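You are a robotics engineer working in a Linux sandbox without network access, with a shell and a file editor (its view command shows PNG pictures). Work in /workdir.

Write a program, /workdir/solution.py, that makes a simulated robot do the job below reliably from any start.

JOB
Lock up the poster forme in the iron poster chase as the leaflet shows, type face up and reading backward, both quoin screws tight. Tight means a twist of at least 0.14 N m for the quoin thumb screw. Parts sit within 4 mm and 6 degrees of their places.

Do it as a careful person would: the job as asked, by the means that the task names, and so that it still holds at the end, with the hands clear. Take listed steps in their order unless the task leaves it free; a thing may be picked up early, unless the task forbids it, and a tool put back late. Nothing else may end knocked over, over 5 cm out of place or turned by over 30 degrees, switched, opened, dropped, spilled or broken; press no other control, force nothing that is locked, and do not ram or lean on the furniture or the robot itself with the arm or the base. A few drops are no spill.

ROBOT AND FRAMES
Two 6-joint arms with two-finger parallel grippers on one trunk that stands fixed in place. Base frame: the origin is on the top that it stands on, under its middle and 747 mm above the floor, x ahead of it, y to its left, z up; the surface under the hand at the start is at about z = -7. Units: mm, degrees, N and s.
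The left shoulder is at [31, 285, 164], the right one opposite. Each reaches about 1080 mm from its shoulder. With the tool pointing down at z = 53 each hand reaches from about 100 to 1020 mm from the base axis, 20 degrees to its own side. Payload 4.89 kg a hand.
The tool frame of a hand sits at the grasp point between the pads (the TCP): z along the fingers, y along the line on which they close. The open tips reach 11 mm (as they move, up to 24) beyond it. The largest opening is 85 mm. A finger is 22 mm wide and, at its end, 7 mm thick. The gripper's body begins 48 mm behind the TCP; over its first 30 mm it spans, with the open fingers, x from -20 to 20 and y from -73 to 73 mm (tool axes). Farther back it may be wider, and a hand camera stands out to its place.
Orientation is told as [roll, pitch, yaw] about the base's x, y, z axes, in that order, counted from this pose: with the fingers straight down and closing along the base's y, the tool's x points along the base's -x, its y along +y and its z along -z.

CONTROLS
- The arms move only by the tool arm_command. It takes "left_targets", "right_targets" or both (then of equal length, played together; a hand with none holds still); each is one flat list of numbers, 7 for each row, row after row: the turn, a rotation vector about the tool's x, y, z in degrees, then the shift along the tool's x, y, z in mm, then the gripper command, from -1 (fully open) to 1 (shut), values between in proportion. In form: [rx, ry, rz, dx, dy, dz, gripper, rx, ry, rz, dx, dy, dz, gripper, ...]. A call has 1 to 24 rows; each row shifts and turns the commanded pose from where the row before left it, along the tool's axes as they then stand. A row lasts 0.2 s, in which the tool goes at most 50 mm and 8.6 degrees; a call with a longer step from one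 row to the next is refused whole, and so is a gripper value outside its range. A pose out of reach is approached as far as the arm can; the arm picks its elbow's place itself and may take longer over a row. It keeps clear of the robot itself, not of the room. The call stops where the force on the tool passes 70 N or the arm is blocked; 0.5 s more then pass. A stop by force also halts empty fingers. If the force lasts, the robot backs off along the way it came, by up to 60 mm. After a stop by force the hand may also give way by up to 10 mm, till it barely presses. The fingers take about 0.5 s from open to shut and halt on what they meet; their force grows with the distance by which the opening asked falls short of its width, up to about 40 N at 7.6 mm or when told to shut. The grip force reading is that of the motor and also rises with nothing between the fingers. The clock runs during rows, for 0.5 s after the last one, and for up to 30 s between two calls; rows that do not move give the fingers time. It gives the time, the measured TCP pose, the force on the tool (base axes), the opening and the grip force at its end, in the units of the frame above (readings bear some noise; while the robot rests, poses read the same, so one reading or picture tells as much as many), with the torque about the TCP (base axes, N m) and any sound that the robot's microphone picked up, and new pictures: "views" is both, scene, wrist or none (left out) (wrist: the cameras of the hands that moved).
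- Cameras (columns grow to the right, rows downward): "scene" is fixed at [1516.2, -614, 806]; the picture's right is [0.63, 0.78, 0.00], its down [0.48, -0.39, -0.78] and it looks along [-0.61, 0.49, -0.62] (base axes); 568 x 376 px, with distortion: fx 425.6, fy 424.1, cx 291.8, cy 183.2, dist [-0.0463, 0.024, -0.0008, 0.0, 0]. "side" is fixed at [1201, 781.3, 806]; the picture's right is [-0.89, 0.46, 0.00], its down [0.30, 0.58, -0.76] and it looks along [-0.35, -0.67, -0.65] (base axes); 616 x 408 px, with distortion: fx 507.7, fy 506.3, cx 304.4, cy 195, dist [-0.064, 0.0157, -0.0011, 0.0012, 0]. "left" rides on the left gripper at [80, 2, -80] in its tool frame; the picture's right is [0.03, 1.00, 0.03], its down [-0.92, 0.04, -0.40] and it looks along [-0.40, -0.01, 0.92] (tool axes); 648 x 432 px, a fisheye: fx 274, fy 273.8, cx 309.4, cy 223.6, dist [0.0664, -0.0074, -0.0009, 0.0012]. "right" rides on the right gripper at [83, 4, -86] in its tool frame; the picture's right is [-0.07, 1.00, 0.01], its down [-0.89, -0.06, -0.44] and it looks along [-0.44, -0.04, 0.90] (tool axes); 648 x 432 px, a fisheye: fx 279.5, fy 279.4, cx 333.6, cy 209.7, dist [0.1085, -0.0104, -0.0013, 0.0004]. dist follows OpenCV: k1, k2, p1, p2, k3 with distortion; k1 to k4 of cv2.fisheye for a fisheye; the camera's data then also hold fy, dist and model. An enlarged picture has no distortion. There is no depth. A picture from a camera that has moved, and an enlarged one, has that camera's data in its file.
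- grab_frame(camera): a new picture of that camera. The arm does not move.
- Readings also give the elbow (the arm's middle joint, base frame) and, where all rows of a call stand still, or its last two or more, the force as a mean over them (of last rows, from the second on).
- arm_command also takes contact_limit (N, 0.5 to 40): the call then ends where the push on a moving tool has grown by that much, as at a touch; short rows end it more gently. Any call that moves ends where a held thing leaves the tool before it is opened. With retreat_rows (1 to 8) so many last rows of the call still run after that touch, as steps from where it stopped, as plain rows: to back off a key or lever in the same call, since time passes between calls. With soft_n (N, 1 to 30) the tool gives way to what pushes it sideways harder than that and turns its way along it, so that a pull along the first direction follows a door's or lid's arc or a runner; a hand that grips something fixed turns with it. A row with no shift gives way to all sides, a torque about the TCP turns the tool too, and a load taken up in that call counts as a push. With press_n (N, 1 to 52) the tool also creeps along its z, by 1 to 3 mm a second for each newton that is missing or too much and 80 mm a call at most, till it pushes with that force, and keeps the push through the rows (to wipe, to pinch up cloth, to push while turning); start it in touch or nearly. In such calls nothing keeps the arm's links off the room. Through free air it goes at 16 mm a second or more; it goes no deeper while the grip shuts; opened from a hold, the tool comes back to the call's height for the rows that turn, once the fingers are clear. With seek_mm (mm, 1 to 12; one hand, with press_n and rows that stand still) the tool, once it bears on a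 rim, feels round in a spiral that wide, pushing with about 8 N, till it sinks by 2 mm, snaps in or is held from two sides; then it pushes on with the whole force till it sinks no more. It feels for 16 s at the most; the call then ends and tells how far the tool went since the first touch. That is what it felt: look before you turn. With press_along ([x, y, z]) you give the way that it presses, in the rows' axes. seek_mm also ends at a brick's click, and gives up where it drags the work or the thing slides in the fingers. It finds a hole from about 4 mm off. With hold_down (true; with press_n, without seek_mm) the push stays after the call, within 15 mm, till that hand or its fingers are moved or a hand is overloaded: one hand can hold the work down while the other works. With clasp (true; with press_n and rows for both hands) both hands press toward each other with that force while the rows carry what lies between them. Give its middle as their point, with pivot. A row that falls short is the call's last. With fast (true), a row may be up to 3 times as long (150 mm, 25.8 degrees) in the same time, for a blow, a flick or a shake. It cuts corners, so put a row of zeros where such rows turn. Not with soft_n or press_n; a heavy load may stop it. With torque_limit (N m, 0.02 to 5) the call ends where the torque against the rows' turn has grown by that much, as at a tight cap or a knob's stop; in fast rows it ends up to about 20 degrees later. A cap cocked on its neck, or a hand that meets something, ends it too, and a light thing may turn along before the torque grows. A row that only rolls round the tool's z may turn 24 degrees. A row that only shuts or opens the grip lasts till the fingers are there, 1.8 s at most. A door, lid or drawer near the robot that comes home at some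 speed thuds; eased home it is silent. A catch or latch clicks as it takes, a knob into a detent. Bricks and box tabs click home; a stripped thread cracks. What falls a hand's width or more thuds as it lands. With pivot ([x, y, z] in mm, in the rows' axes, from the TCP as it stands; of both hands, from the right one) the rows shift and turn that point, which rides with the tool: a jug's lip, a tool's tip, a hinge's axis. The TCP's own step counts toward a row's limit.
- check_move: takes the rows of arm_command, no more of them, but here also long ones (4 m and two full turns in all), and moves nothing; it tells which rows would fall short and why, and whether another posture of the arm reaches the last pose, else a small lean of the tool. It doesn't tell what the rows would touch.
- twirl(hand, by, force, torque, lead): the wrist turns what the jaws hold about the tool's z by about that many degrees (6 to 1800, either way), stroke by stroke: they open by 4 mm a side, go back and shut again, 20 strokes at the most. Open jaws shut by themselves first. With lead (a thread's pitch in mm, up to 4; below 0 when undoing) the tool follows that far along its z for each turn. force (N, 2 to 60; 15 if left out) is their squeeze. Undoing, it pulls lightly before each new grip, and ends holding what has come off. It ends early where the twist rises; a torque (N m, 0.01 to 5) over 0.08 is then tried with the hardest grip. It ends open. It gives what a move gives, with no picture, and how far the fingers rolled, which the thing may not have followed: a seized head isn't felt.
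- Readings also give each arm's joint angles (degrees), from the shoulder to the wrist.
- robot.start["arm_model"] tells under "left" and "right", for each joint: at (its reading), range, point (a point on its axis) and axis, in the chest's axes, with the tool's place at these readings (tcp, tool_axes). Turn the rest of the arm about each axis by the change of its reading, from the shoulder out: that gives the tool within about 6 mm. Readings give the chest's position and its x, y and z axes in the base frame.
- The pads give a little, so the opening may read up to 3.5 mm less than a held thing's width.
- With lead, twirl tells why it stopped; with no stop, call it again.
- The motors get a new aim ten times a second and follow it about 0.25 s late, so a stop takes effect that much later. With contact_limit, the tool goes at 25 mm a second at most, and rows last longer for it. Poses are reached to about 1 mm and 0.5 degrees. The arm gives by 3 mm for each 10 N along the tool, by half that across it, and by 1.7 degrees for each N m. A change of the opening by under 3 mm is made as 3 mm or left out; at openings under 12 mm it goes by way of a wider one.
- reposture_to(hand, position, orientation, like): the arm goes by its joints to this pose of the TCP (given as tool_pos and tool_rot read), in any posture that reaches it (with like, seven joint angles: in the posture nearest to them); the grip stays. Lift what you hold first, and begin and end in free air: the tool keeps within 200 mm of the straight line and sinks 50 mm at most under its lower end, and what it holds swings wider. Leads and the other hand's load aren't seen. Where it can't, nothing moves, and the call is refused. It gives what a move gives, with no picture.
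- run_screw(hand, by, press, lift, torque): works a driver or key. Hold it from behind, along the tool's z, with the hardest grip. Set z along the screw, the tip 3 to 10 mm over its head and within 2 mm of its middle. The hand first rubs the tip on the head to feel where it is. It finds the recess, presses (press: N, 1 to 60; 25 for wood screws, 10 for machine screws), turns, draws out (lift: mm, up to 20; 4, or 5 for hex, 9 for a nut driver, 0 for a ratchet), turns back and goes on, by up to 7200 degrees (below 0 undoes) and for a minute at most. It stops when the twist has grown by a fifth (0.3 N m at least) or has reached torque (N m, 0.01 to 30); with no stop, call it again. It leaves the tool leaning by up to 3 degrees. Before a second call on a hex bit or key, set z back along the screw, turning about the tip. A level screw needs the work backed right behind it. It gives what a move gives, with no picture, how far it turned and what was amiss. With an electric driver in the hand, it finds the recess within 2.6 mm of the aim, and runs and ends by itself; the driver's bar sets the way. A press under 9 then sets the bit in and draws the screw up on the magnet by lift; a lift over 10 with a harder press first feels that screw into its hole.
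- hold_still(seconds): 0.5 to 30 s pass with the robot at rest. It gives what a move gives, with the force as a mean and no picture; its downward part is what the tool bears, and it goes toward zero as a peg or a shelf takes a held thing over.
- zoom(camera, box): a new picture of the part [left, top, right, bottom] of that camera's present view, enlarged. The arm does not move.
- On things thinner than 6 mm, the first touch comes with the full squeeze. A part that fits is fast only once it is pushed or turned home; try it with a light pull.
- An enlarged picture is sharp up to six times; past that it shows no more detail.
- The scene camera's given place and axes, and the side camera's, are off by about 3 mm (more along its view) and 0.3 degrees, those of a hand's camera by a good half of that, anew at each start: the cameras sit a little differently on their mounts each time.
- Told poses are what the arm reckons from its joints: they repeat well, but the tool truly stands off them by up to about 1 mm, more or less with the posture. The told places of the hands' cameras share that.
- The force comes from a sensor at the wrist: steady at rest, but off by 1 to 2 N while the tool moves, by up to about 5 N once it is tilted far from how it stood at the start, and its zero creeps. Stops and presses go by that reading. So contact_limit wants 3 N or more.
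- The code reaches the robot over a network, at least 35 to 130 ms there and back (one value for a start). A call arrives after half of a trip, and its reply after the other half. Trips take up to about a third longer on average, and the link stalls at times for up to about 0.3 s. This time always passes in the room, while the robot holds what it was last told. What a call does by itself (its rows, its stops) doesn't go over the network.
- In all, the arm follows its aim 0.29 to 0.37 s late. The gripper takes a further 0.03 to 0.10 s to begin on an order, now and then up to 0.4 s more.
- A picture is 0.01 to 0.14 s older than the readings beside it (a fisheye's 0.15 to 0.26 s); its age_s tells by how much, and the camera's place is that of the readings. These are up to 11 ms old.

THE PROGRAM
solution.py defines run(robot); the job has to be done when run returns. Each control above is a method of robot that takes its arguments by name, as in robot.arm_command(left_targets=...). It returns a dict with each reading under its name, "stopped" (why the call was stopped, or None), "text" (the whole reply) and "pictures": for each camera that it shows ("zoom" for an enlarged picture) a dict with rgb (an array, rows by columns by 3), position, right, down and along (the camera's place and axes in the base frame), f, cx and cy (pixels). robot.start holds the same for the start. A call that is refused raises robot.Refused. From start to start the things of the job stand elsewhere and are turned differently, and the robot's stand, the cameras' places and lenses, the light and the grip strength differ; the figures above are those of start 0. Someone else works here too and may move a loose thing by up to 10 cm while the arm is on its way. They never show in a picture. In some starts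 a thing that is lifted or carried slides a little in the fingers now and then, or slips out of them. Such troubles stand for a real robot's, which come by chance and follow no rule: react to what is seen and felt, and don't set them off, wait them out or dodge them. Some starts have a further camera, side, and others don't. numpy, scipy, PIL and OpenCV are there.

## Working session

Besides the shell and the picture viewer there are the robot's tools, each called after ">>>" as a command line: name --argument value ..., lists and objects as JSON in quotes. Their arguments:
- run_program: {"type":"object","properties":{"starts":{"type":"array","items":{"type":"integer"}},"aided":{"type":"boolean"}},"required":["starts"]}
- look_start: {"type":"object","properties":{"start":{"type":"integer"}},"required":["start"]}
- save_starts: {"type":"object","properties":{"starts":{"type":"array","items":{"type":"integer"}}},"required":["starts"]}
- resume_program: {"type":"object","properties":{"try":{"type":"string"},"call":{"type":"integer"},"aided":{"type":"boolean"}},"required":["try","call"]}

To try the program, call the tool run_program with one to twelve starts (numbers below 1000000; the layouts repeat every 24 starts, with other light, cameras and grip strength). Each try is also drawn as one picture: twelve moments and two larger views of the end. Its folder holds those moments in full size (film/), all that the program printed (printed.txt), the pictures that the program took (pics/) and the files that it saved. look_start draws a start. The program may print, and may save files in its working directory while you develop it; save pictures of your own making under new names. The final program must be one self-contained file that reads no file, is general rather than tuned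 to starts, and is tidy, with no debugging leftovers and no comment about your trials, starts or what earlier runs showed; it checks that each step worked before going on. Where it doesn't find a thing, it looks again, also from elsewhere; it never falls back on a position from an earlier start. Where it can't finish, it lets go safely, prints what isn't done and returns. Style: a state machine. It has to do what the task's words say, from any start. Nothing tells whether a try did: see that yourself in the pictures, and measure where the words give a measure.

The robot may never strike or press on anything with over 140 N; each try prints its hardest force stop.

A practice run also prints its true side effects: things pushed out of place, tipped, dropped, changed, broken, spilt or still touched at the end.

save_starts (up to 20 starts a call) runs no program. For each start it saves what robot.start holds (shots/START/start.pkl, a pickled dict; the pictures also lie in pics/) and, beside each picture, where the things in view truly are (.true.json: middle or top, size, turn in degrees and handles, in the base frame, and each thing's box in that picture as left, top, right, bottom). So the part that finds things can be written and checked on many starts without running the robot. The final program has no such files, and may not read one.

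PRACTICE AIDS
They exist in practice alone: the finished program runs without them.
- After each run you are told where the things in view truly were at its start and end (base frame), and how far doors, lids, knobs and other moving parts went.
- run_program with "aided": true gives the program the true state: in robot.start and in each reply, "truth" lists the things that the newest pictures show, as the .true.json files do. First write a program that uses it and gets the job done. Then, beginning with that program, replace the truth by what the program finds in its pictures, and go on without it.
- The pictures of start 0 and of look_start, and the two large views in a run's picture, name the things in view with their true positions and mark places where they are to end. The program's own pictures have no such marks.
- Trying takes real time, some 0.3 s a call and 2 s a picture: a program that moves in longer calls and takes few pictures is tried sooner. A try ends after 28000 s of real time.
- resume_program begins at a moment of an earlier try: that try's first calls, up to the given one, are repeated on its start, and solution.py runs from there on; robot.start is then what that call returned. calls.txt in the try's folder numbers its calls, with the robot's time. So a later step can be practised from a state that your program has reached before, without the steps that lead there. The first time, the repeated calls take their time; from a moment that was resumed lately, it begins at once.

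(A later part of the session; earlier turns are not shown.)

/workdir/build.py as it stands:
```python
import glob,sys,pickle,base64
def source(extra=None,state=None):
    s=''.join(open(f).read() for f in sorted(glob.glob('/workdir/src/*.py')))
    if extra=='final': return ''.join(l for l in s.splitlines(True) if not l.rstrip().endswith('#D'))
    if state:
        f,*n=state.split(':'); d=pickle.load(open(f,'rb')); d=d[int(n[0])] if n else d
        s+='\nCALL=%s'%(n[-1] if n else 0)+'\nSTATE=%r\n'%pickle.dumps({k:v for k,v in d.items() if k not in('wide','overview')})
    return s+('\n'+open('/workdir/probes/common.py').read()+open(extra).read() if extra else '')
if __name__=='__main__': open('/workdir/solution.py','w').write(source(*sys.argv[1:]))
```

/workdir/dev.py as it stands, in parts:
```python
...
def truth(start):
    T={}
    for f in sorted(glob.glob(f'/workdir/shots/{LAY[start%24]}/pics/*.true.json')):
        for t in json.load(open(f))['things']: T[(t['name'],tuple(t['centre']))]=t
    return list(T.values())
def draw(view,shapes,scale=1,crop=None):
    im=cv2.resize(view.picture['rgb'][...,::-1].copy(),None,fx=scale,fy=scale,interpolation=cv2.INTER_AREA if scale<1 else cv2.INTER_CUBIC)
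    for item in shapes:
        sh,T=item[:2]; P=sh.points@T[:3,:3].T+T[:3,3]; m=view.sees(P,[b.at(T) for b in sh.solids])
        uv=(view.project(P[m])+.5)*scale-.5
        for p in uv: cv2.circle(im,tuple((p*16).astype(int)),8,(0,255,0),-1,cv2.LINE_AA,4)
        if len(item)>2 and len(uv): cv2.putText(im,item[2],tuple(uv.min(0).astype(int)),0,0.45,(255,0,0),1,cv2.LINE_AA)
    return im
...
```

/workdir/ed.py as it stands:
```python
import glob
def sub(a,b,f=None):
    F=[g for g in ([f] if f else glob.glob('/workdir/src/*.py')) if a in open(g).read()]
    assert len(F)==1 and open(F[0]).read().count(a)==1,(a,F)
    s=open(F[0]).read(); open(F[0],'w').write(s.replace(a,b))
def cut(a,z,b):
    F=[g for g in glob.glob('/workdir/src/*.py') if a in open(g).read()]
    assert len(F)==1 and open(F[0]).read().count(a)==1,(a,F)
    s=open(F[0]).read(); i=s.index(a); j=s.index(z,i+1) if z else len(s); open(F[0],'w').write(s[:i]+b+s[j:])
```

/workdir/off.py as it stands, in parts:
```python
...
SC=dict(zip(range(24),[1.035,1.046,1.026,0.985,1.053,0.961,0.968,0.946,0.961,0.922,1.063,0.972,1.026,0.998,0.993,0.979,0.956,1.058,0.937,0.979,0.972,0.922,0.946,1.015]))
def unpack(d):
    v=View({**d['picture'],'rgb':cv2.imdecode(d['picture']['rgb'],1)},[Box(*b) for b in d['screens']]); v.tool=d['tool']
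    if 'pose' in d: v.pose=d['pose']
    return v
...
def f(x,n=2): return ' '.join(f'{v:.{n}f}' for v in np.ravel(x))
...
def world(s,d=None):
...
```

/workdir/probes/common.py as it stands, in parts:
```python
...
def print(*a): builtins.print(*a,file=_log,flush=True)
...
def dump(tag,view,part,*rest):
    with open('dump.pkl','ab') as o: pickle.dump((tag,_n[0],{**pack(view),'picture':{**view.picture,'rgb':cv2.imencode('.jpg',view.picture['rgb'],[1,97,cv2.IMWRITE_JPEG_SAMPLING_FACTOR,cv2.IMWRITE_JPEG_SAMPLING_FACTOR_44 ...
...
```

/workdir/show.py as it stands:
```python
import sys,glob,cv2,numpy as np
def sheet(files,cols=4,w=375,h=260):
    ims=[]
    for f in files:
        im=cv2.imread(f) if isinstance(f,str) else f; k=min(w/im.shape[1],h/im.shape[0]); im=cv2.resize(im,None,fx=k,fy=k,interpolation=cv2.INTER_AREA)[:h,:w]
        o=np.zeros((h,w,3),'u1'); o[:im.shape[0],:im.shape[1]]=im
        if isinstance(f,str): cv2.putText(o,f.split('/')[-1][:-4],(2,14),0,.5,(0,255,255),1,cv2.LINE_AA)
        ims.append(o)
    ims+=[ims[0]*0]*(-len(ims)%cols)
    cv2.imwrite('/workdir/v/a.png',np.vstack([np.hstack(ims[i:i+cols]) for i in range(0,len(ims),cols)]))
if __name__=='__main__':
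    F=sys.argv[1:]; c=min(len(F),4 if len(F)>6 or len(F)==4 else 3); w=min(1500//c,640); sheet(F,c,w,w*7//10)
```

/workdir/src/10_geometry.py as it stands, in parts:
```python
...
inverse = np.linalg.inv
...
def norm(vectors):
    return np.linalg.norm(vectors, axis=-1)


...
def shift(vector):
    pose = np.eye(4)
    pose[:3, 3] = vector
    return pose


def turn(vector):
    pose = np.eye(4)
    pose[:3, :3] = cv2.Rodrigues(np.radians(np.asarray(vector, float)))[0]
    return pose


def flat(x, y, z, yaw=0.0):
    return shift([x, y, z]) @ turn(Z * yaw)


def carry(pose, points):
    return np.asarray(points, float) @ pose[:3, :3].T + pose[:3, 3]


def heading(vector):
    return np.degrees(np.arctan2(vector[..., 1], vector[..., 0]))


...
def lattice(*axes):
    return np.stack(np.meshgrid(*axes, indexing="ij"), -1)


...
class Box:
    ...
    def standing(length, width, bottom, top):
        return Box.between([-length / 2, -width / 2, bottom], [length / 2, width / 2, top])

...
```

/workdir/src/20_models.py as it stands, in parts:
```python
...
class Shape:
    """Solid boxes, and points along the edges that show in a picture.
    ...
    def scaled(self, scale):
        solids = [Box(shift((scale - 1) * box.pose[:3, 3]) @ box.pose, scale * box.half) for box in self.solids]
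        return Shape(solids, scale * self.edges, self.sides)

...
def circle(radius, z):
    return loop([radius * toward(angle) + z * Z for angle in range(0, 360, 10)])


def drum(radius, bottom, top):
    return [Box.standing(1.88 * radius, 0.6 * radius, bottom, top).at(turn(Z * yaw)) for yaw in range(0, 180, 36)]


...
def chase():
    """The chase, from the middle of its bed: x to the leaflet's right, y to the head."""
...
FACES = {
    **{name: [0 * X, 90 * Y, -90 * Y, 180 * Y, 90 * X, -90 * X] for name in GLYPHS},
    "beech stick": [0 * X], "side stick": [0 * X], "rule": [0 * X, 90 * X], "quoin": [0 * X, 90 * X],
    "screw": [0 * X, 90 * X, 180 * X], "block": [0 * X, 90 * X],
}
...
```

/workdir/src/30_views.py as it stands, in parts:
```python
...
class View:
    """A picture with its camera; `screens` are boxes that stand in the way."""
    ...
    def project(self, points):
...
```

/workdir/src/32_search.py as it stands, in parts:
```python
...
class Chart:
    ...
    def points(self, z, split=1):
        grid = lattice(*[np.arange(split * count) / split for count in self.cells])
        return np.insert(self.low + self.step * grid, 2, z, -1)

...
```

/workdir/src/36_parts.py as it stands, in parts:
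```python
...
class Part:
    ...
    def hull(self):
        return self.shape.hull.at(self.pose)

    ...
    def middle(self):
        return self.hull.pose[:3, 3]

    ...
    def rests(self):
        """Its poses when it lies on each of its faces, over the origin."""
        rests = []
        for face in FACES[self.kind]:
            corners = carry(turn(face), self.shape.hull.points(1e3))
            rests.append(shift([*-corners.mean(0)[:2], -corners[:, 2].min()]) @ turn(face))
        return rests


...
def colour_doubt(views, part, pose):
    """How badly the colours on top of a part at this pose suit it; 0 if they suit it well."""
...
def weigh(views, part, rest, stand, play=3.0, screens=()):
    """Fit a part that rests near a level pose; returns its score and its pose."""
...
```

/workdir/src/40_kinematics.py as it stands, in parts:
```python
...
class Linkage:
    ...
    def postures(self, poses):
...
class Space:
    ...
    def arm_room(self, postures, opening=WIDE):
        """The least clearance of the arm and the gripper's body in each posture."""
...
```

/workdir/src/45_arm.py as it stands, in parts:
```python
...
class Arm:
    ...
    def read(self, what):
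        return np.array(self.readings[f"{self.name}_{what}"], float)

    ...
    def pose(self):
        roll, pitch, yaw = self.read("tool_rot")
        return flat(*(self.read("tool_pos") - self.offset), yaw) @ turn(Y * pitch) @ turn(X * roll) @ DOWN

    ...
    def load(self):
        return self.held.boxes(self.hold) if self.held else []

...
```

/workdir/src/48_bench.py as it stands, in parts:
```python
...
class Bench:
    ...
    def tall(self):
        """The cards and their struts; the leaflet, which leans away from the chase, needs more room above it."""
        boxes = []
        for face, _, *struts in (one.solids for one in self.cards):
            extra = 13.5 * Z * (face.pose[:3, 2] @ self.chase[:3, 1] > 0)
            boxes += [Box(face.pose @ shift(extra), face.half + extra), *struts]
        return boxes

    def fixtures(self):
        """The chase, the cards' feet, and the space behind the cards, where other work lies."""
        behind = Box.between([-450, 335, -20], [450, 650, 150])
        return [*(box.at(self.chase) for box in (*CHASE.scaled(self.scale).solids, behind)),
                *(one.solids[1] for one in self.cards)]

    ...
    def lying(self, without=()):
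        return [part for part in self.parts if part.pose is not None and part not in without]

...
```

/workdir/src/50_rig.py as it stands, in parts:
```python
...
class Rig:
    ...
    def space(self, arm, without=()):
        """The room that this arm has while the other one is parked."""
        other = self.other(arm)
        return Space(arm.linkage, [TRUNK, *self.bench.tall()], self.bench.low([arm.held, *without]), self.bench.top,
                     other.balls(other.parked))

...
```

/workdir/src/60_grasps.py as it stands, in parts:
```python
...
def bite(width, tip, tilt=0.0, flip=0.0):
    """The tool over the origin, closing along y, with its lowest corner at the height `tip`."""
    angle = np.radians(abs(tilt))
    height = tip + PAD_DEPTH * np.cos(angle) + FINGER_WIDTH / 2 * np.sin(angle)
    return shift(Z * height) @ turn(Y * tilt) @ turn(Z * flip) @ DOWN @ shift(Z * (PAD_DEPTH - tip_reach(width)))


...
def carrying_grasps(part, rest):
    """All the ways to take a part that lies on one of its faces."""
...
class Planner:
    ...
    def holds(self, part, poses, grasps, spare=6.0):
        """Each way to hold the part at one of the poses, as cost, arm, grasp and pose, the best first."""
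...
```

View /workdir/v/a.png

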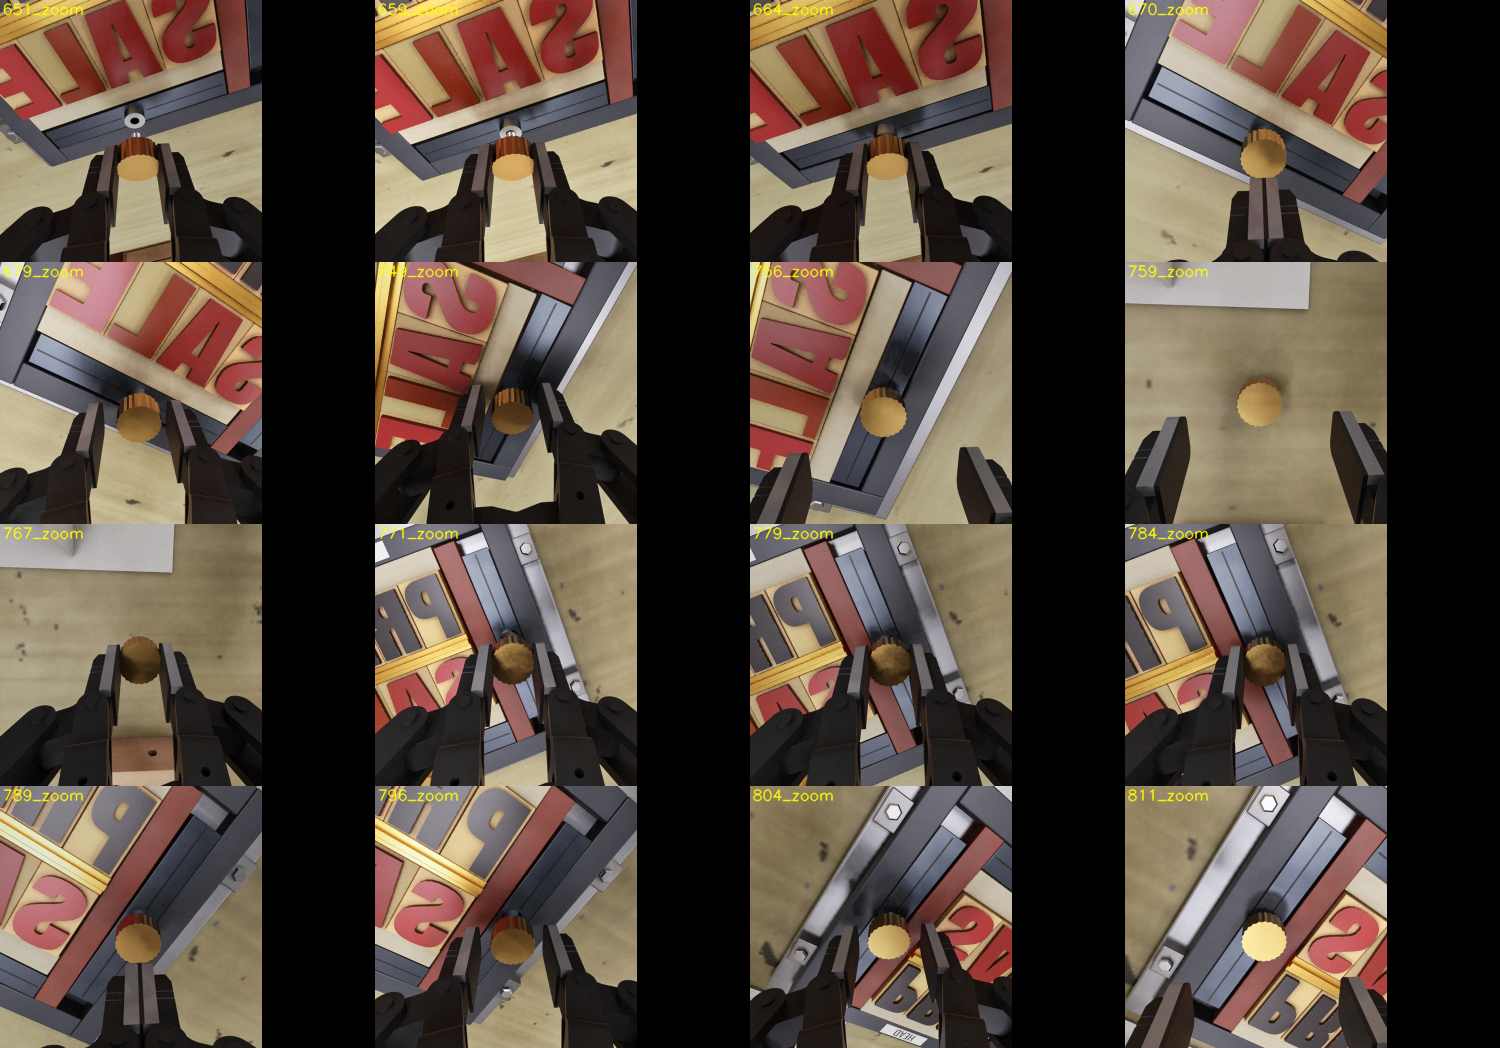

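```bash
cd /workdir && cat >> off.py <<'E'
def dumps(run):
    o=open(glob.glob(f'/workdir/runs/{run}*/dump.pkl')[0],'rb'); L=[]
    while True:
        try: d=pickle.load(o)
        except EOFError: return L
        L.append((d[0],d[1],unpack(d[2]),*d[3:]))
def snap(run,n=None):
    S=pickle.load(open(glob.glob(f'/workdir/runs/{run}*/S.pkl')[0],'rb')); return S[n or max(S)]
E
cat > t.py <<'E'
from off import *
from show import sheet
job=world(15,snap('020',578)); b=job.bench; p=b.parts[-2]; ims=[]
def facing(p,T,v): return T@turn(Z*(heading(carry(inverse(T),v.eye))+90))
def crop(v,T,txt):
    im=draw(v,[(p.shape,T)],2); c=(v.project(carry(T,[0,0,15]))*2).astype(int); r=int(2*26*v.picture['f']/norm(v.eye-T[:3,3]))
    im=cv2.resize(cv2.getRectSubPix(im,(2*r,2*r),tuple(map(float,c))),(300,300),interpolation=cv2.INTER_AREA); cv2.putText(im,txt,(2,14),0,.5,(0,255,255),1); return im
for d in dumps('020')+dumps('024'):
    if d[3]!='screw': continue
    v=d[2]
    if d[0]=='see':
        best=max((weigh([v],p,r,flat(*d[4][:3,3],yaw),6) for r in p.rests() for yaw in range(0,360,30)),key=first)
        ims.append(crop(v,facing(p,best[1],v),f'{d[1]} {best[0]:.2f} {colour_doubt([v],p,best[1]):.2f}'))
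    else: ims.append(crop(v,facing(p,d[4]@d[5],v),f'hold {d[1]}'))
sheet(ims[:15],5,300,300)
E
python t.py
```

```text
(no output)
```

View /workdir/v/a.png

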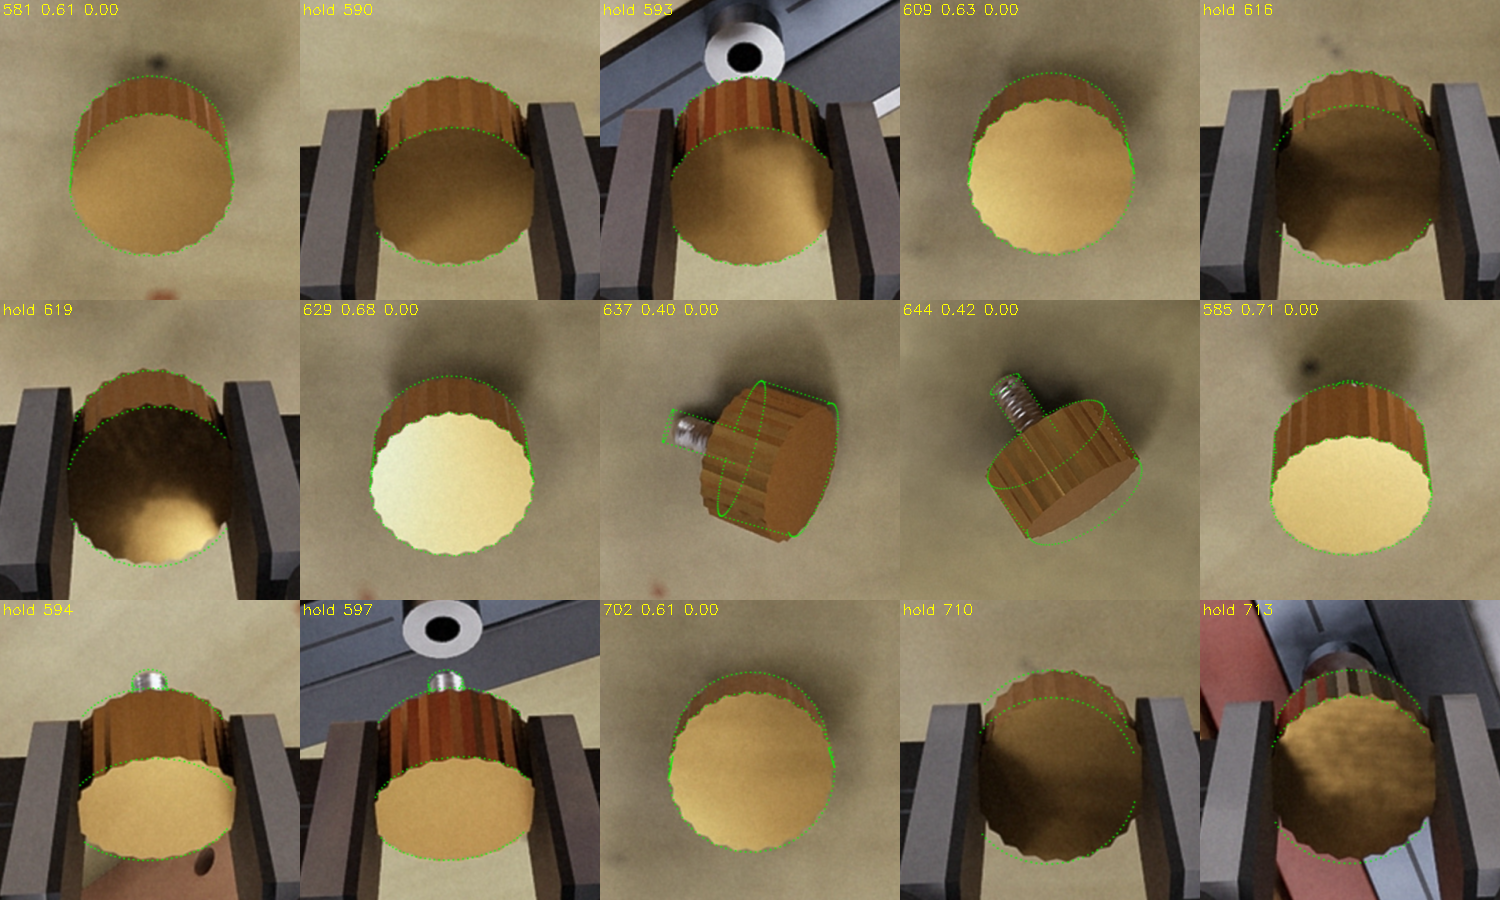

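```bash
cd /workdir && cat > e.py <<'E'
from ed import *
sub('"screw": [0 * X, 90 * X, 180 * X]','"screw": [0 * X, 55 * X, 90 * X, 180 * X]')
sub('''            corners = carry(turn(face), self.shape.hull.points(1e3))
            rests.append(shift([*-corners.mean(0)[:2], -corners[:, 2].min()]) @ turn(face))
''','''            middle = carry(turn(face), self.shape.hull.pose[:3, 3])
            rests.append(shift([*-middle[:2], -carry(turn(face), self.shape.edges)[..., 2].min()]) @ turn(face))
''')
E
python e.py
cat > t.py <<'E'
from off import *
from show import sheet
job=world(15,snap('020',578)); b=job.bench; p=b.parts[-2]; ims=[]
def half(v,k=2):
    P=v.picture; w=View({**P,'rgb':cv2.resize(P['rgb'],None,fx=1/k,fy=1/k,interpolation=cv2.INTER_AREA),'f':P['f']/k,'fy':P.get('fy',P['f'])/k,'cx':(P['cx']+.5)/k-.5,'cy':(P['cy']+.5)/k-.5},v.screens); w.pose=v.pose; return w
def crop(v,T,txt):
    im=draw(v,[(p.shape,T)],2); c=(v.project(carry(T,[0,0,15]))*2).astype(int); r=int(2*26*v.picture['f']/norm(v.eye-T[:3,3]))
    im=cv2.resize(cv2.getRectSubPix(im,(2*r,2*r),tuple(map(float,c))),(300,300),interpolation=cv2.INTER_AREA); cv2.putText(im,txt,(2,14),0,.5,(0,255,255),1); return im
D=[d for d in dumps('020')+dumps('024') if d[3]=='screw' and d[0]=='see']
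def mk(R,S,T,r=2.8): return Shape([*drum(R*1.01,S,T), Box.standing(4, 4, 0, S)],circle(R,T) + circle(R,S) + circle(r, 0)+ [([x, 0, S], [x, 0, T]) for x in (-R,R)]+ [([x, 0, 0], [x, 0, S]) for x in (-r,r)]).scaled(b.scale)
B=[max(((*weigh([half(d[2])],p,r,flat(*d[4][:3,3],yaw),6),r) for r in p.rests() for yaw in range(0,360,30)),key=first) for d in D]
print([f(x[0]) for x in B],[f(x[2][2,2]) for x in B])
res=[]
for q in itertools.product((12,12.2,12.4),(13,13.5,14,14.5,15),(26,26.5,27,27.5)):
    p.shape=mk(*q); s=[weigh([half(d[2])],p,x[2],x[1]@inverse(x[2]),2)[0] for d,x in zip(D,B)]; res.append((np.mean(s),q,f(s)))
res.sort(reverse=True); print(*res[:6],sep='\n'); p.shape=mk(*res[0][1])
for d,x in zip(D,B):
    s,T=weigh([half(d[2])],p,x[2],x[1]@inverse(x[2]),2); ims.append(crop(d[2],T,f(s)))
sheet(ims[2:7],5,300,300)
for s in range(24): print([(t['size'],t['centre'][2]) for t in truth(s) if 'screw' in t['name']][:2],SC[s]) if s in(0,1,2,9,17,21) else 0
E
python t.py
```

```text
['0.82', '0.81', '0.89', '0.47', '0.48', '0.87', '0.81'] ['1.00', '1.00', '1.00', '0.00', '0.00', '1.00', '1.00']
(np.float64(0.7554697224072048), (12.4, 13.5, 26), '0.83 0.84 0.90 0.52 0.51 0.87 0.82')
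(np.float64(0.7546613812446594), (12.4, 13, 26), '0.83 0.84 0.90 0.51 0.51 0.87 0.82')
(np.float64(0.7542468437126705), (12.4, 13, 26.5), '0.83 0.84 0.90 0.50 0.50 0.88 0.82')
(np.float64(0.7537720118250165), (12.4, 14, 26.5), '0.83 0.84 0.90 0.50 0.51 0.88 0.82')
(np.float64(0.7527378244059426), (12.4, 13.5, 26.5), '0.83 0.84 0.90 0.49 0.50 0.88 0.82')
(np.float64(0.7500548831054142), (12.4, 14.5, 26.5), '0.83 0.84 0.89 0.50 0.52 0.84 0.82')
[([26.0, 26.0, 28.0], 7.0)] 1.035
[([26.0, 26.0, 28.0], 7.0)] 1.046
[([26.0, 26.0, 28.0], 4.0)] 1.026
[([23.0, 23.0, 25.0], 9.0)] 0.922
[([26.0, 26.0, 29.0], 4.0)] 1.058
[([23.0, 23.0, 25.0], 7.0)] 0.922
```

View /workdir/v/a.png

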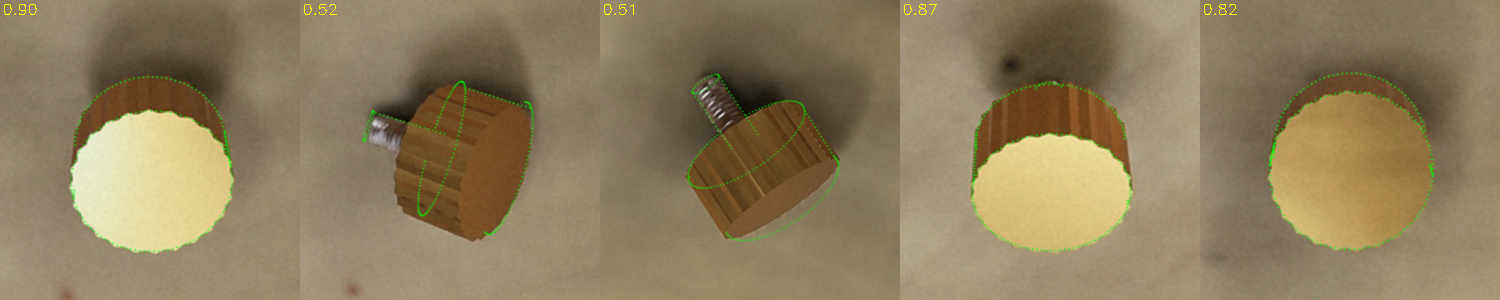

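```bash
cd /workdir && python - <<'E'
s=open('t.py').read()
s=s[:s.index('B=[max')]+'''
for d in D[3:5]:
    R=[]
    for a in range(45,95,5):
        FACES['screw']=[a*X]; r=p.rests()[0]
        R.append((*max((weigh([half(d[2])],p,r,flat(*(d[4][:3,3]+[dx,dy,0]),yaw),6) for yaw in range(0,360,20) for dx in(-6,6) for dy in (-6,6)),key=first),a))
    print([(x[2],f(x[0])) for x in R]); x=max(R,key=first); ims.append(crop(d[2],x[1],str(x[2]))); print(x[1][:3,3]-d[4][:3,3])
sheet(ims,2,300,300)
'''
open('t2.py','w').write(s)
E
python t2.py
```

```text
[(45, '0.49'), (50, '0.61'), (55, '0.68'), (60, '0.55'), (65, '0.53'), (70, '0.54'), (75, '0.55'), (80, '0.57'), (85, '0.50'), (90, '0.46')]
[-2.3 -9.2  2.4]
[(45, '0.43'), (50, '0.48'), (55, '0.69'), (60, '0.46'), (65, '0.44'), (70, '0.45'), (75, '0.56'), (80, '0.59'), (85, '0.48'), (90, '0.47')]
[ -6.2 -15.6   2.4]
```

View /workdir/v/a.png

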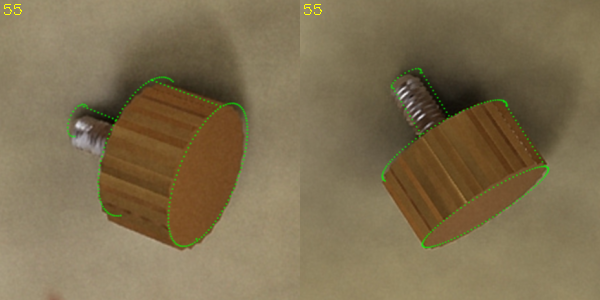

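```bash
cd /workdir && cat >> off.py <<'E'
def reachmap(job,arm,pts,tilts=(0,15,30,45,-25)):
    sp=job.rig.space(arm); sp.low=[]; ok=np.zeros(len(pts),bool); az=heading(pts-arm.linkage.shoulder)
    F=np.array([flat(*p,a) for p,a in zip(pts,az)])
    for t in tilts: ok|=sp.arm_room(arm.linkage.postures(F@bite(30,2.5,-t)),50)>6
    return ok
def plot(job,mark=(),extra=(),S=2.6,reach=True):
    b=job.bench; px=lambda P:np.int32((np.array(P)[...,[1,0]]-[-780,250 if b.chase[0,3]>600 else -100])/S); im=np.full((int(950/S),int(1560/S),3),255,'u1')
    pts=lattice(np.arange(-100,1200,15.),np.arange(-780,780,15.),[b.top]).reshape(-1,3)
    for k,a in enumerate(job.rig.arms*reach):
        for p in px(pts[reachmap(job,a,pts)]): im[max(p[1]-3,0):max(p[1]+3,0),max(p[0]-3,0):p[0]+3,2*k]=215
    def box(x,c): cv2.polylines(im,[cv2.convexHull(px(x.points(1e4)))],True,c,1,cv2.LINE_AA)
    for x in b.fixtures()+b.tall(): box(x,(120,120,120))
    for p in b.lying():
        c=(0,0,255) if p in mark else (0,0,0); box(p.hull,c); cv2.putText(im,p.kind[:2] if len(p.kind)>1 else p.kind,tuple(px(p.middle)+[-4,4]),0,.35,c,1)
    for x,c in extra: box(x,c)
    return im
E
cat > t.py <<'E'
from off import *
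from show import sheet
ims=[]
for s in (0,8,9,18,20,23):
    j=world(s); b=j.bench
    im=plot(j,[p for p in b.lying() if not j.planner.holds(p,[p.pose],carrying_grasps(p,p.rest))]); cv2.putText(im,str(s),(5,20),0,.7,0,2); ims.append(im)
sheet(ims,3,600,365)
E
time python t.py
```

```text
real	0m22.853s
user	0m21.658s
sys	0m1.181s
```

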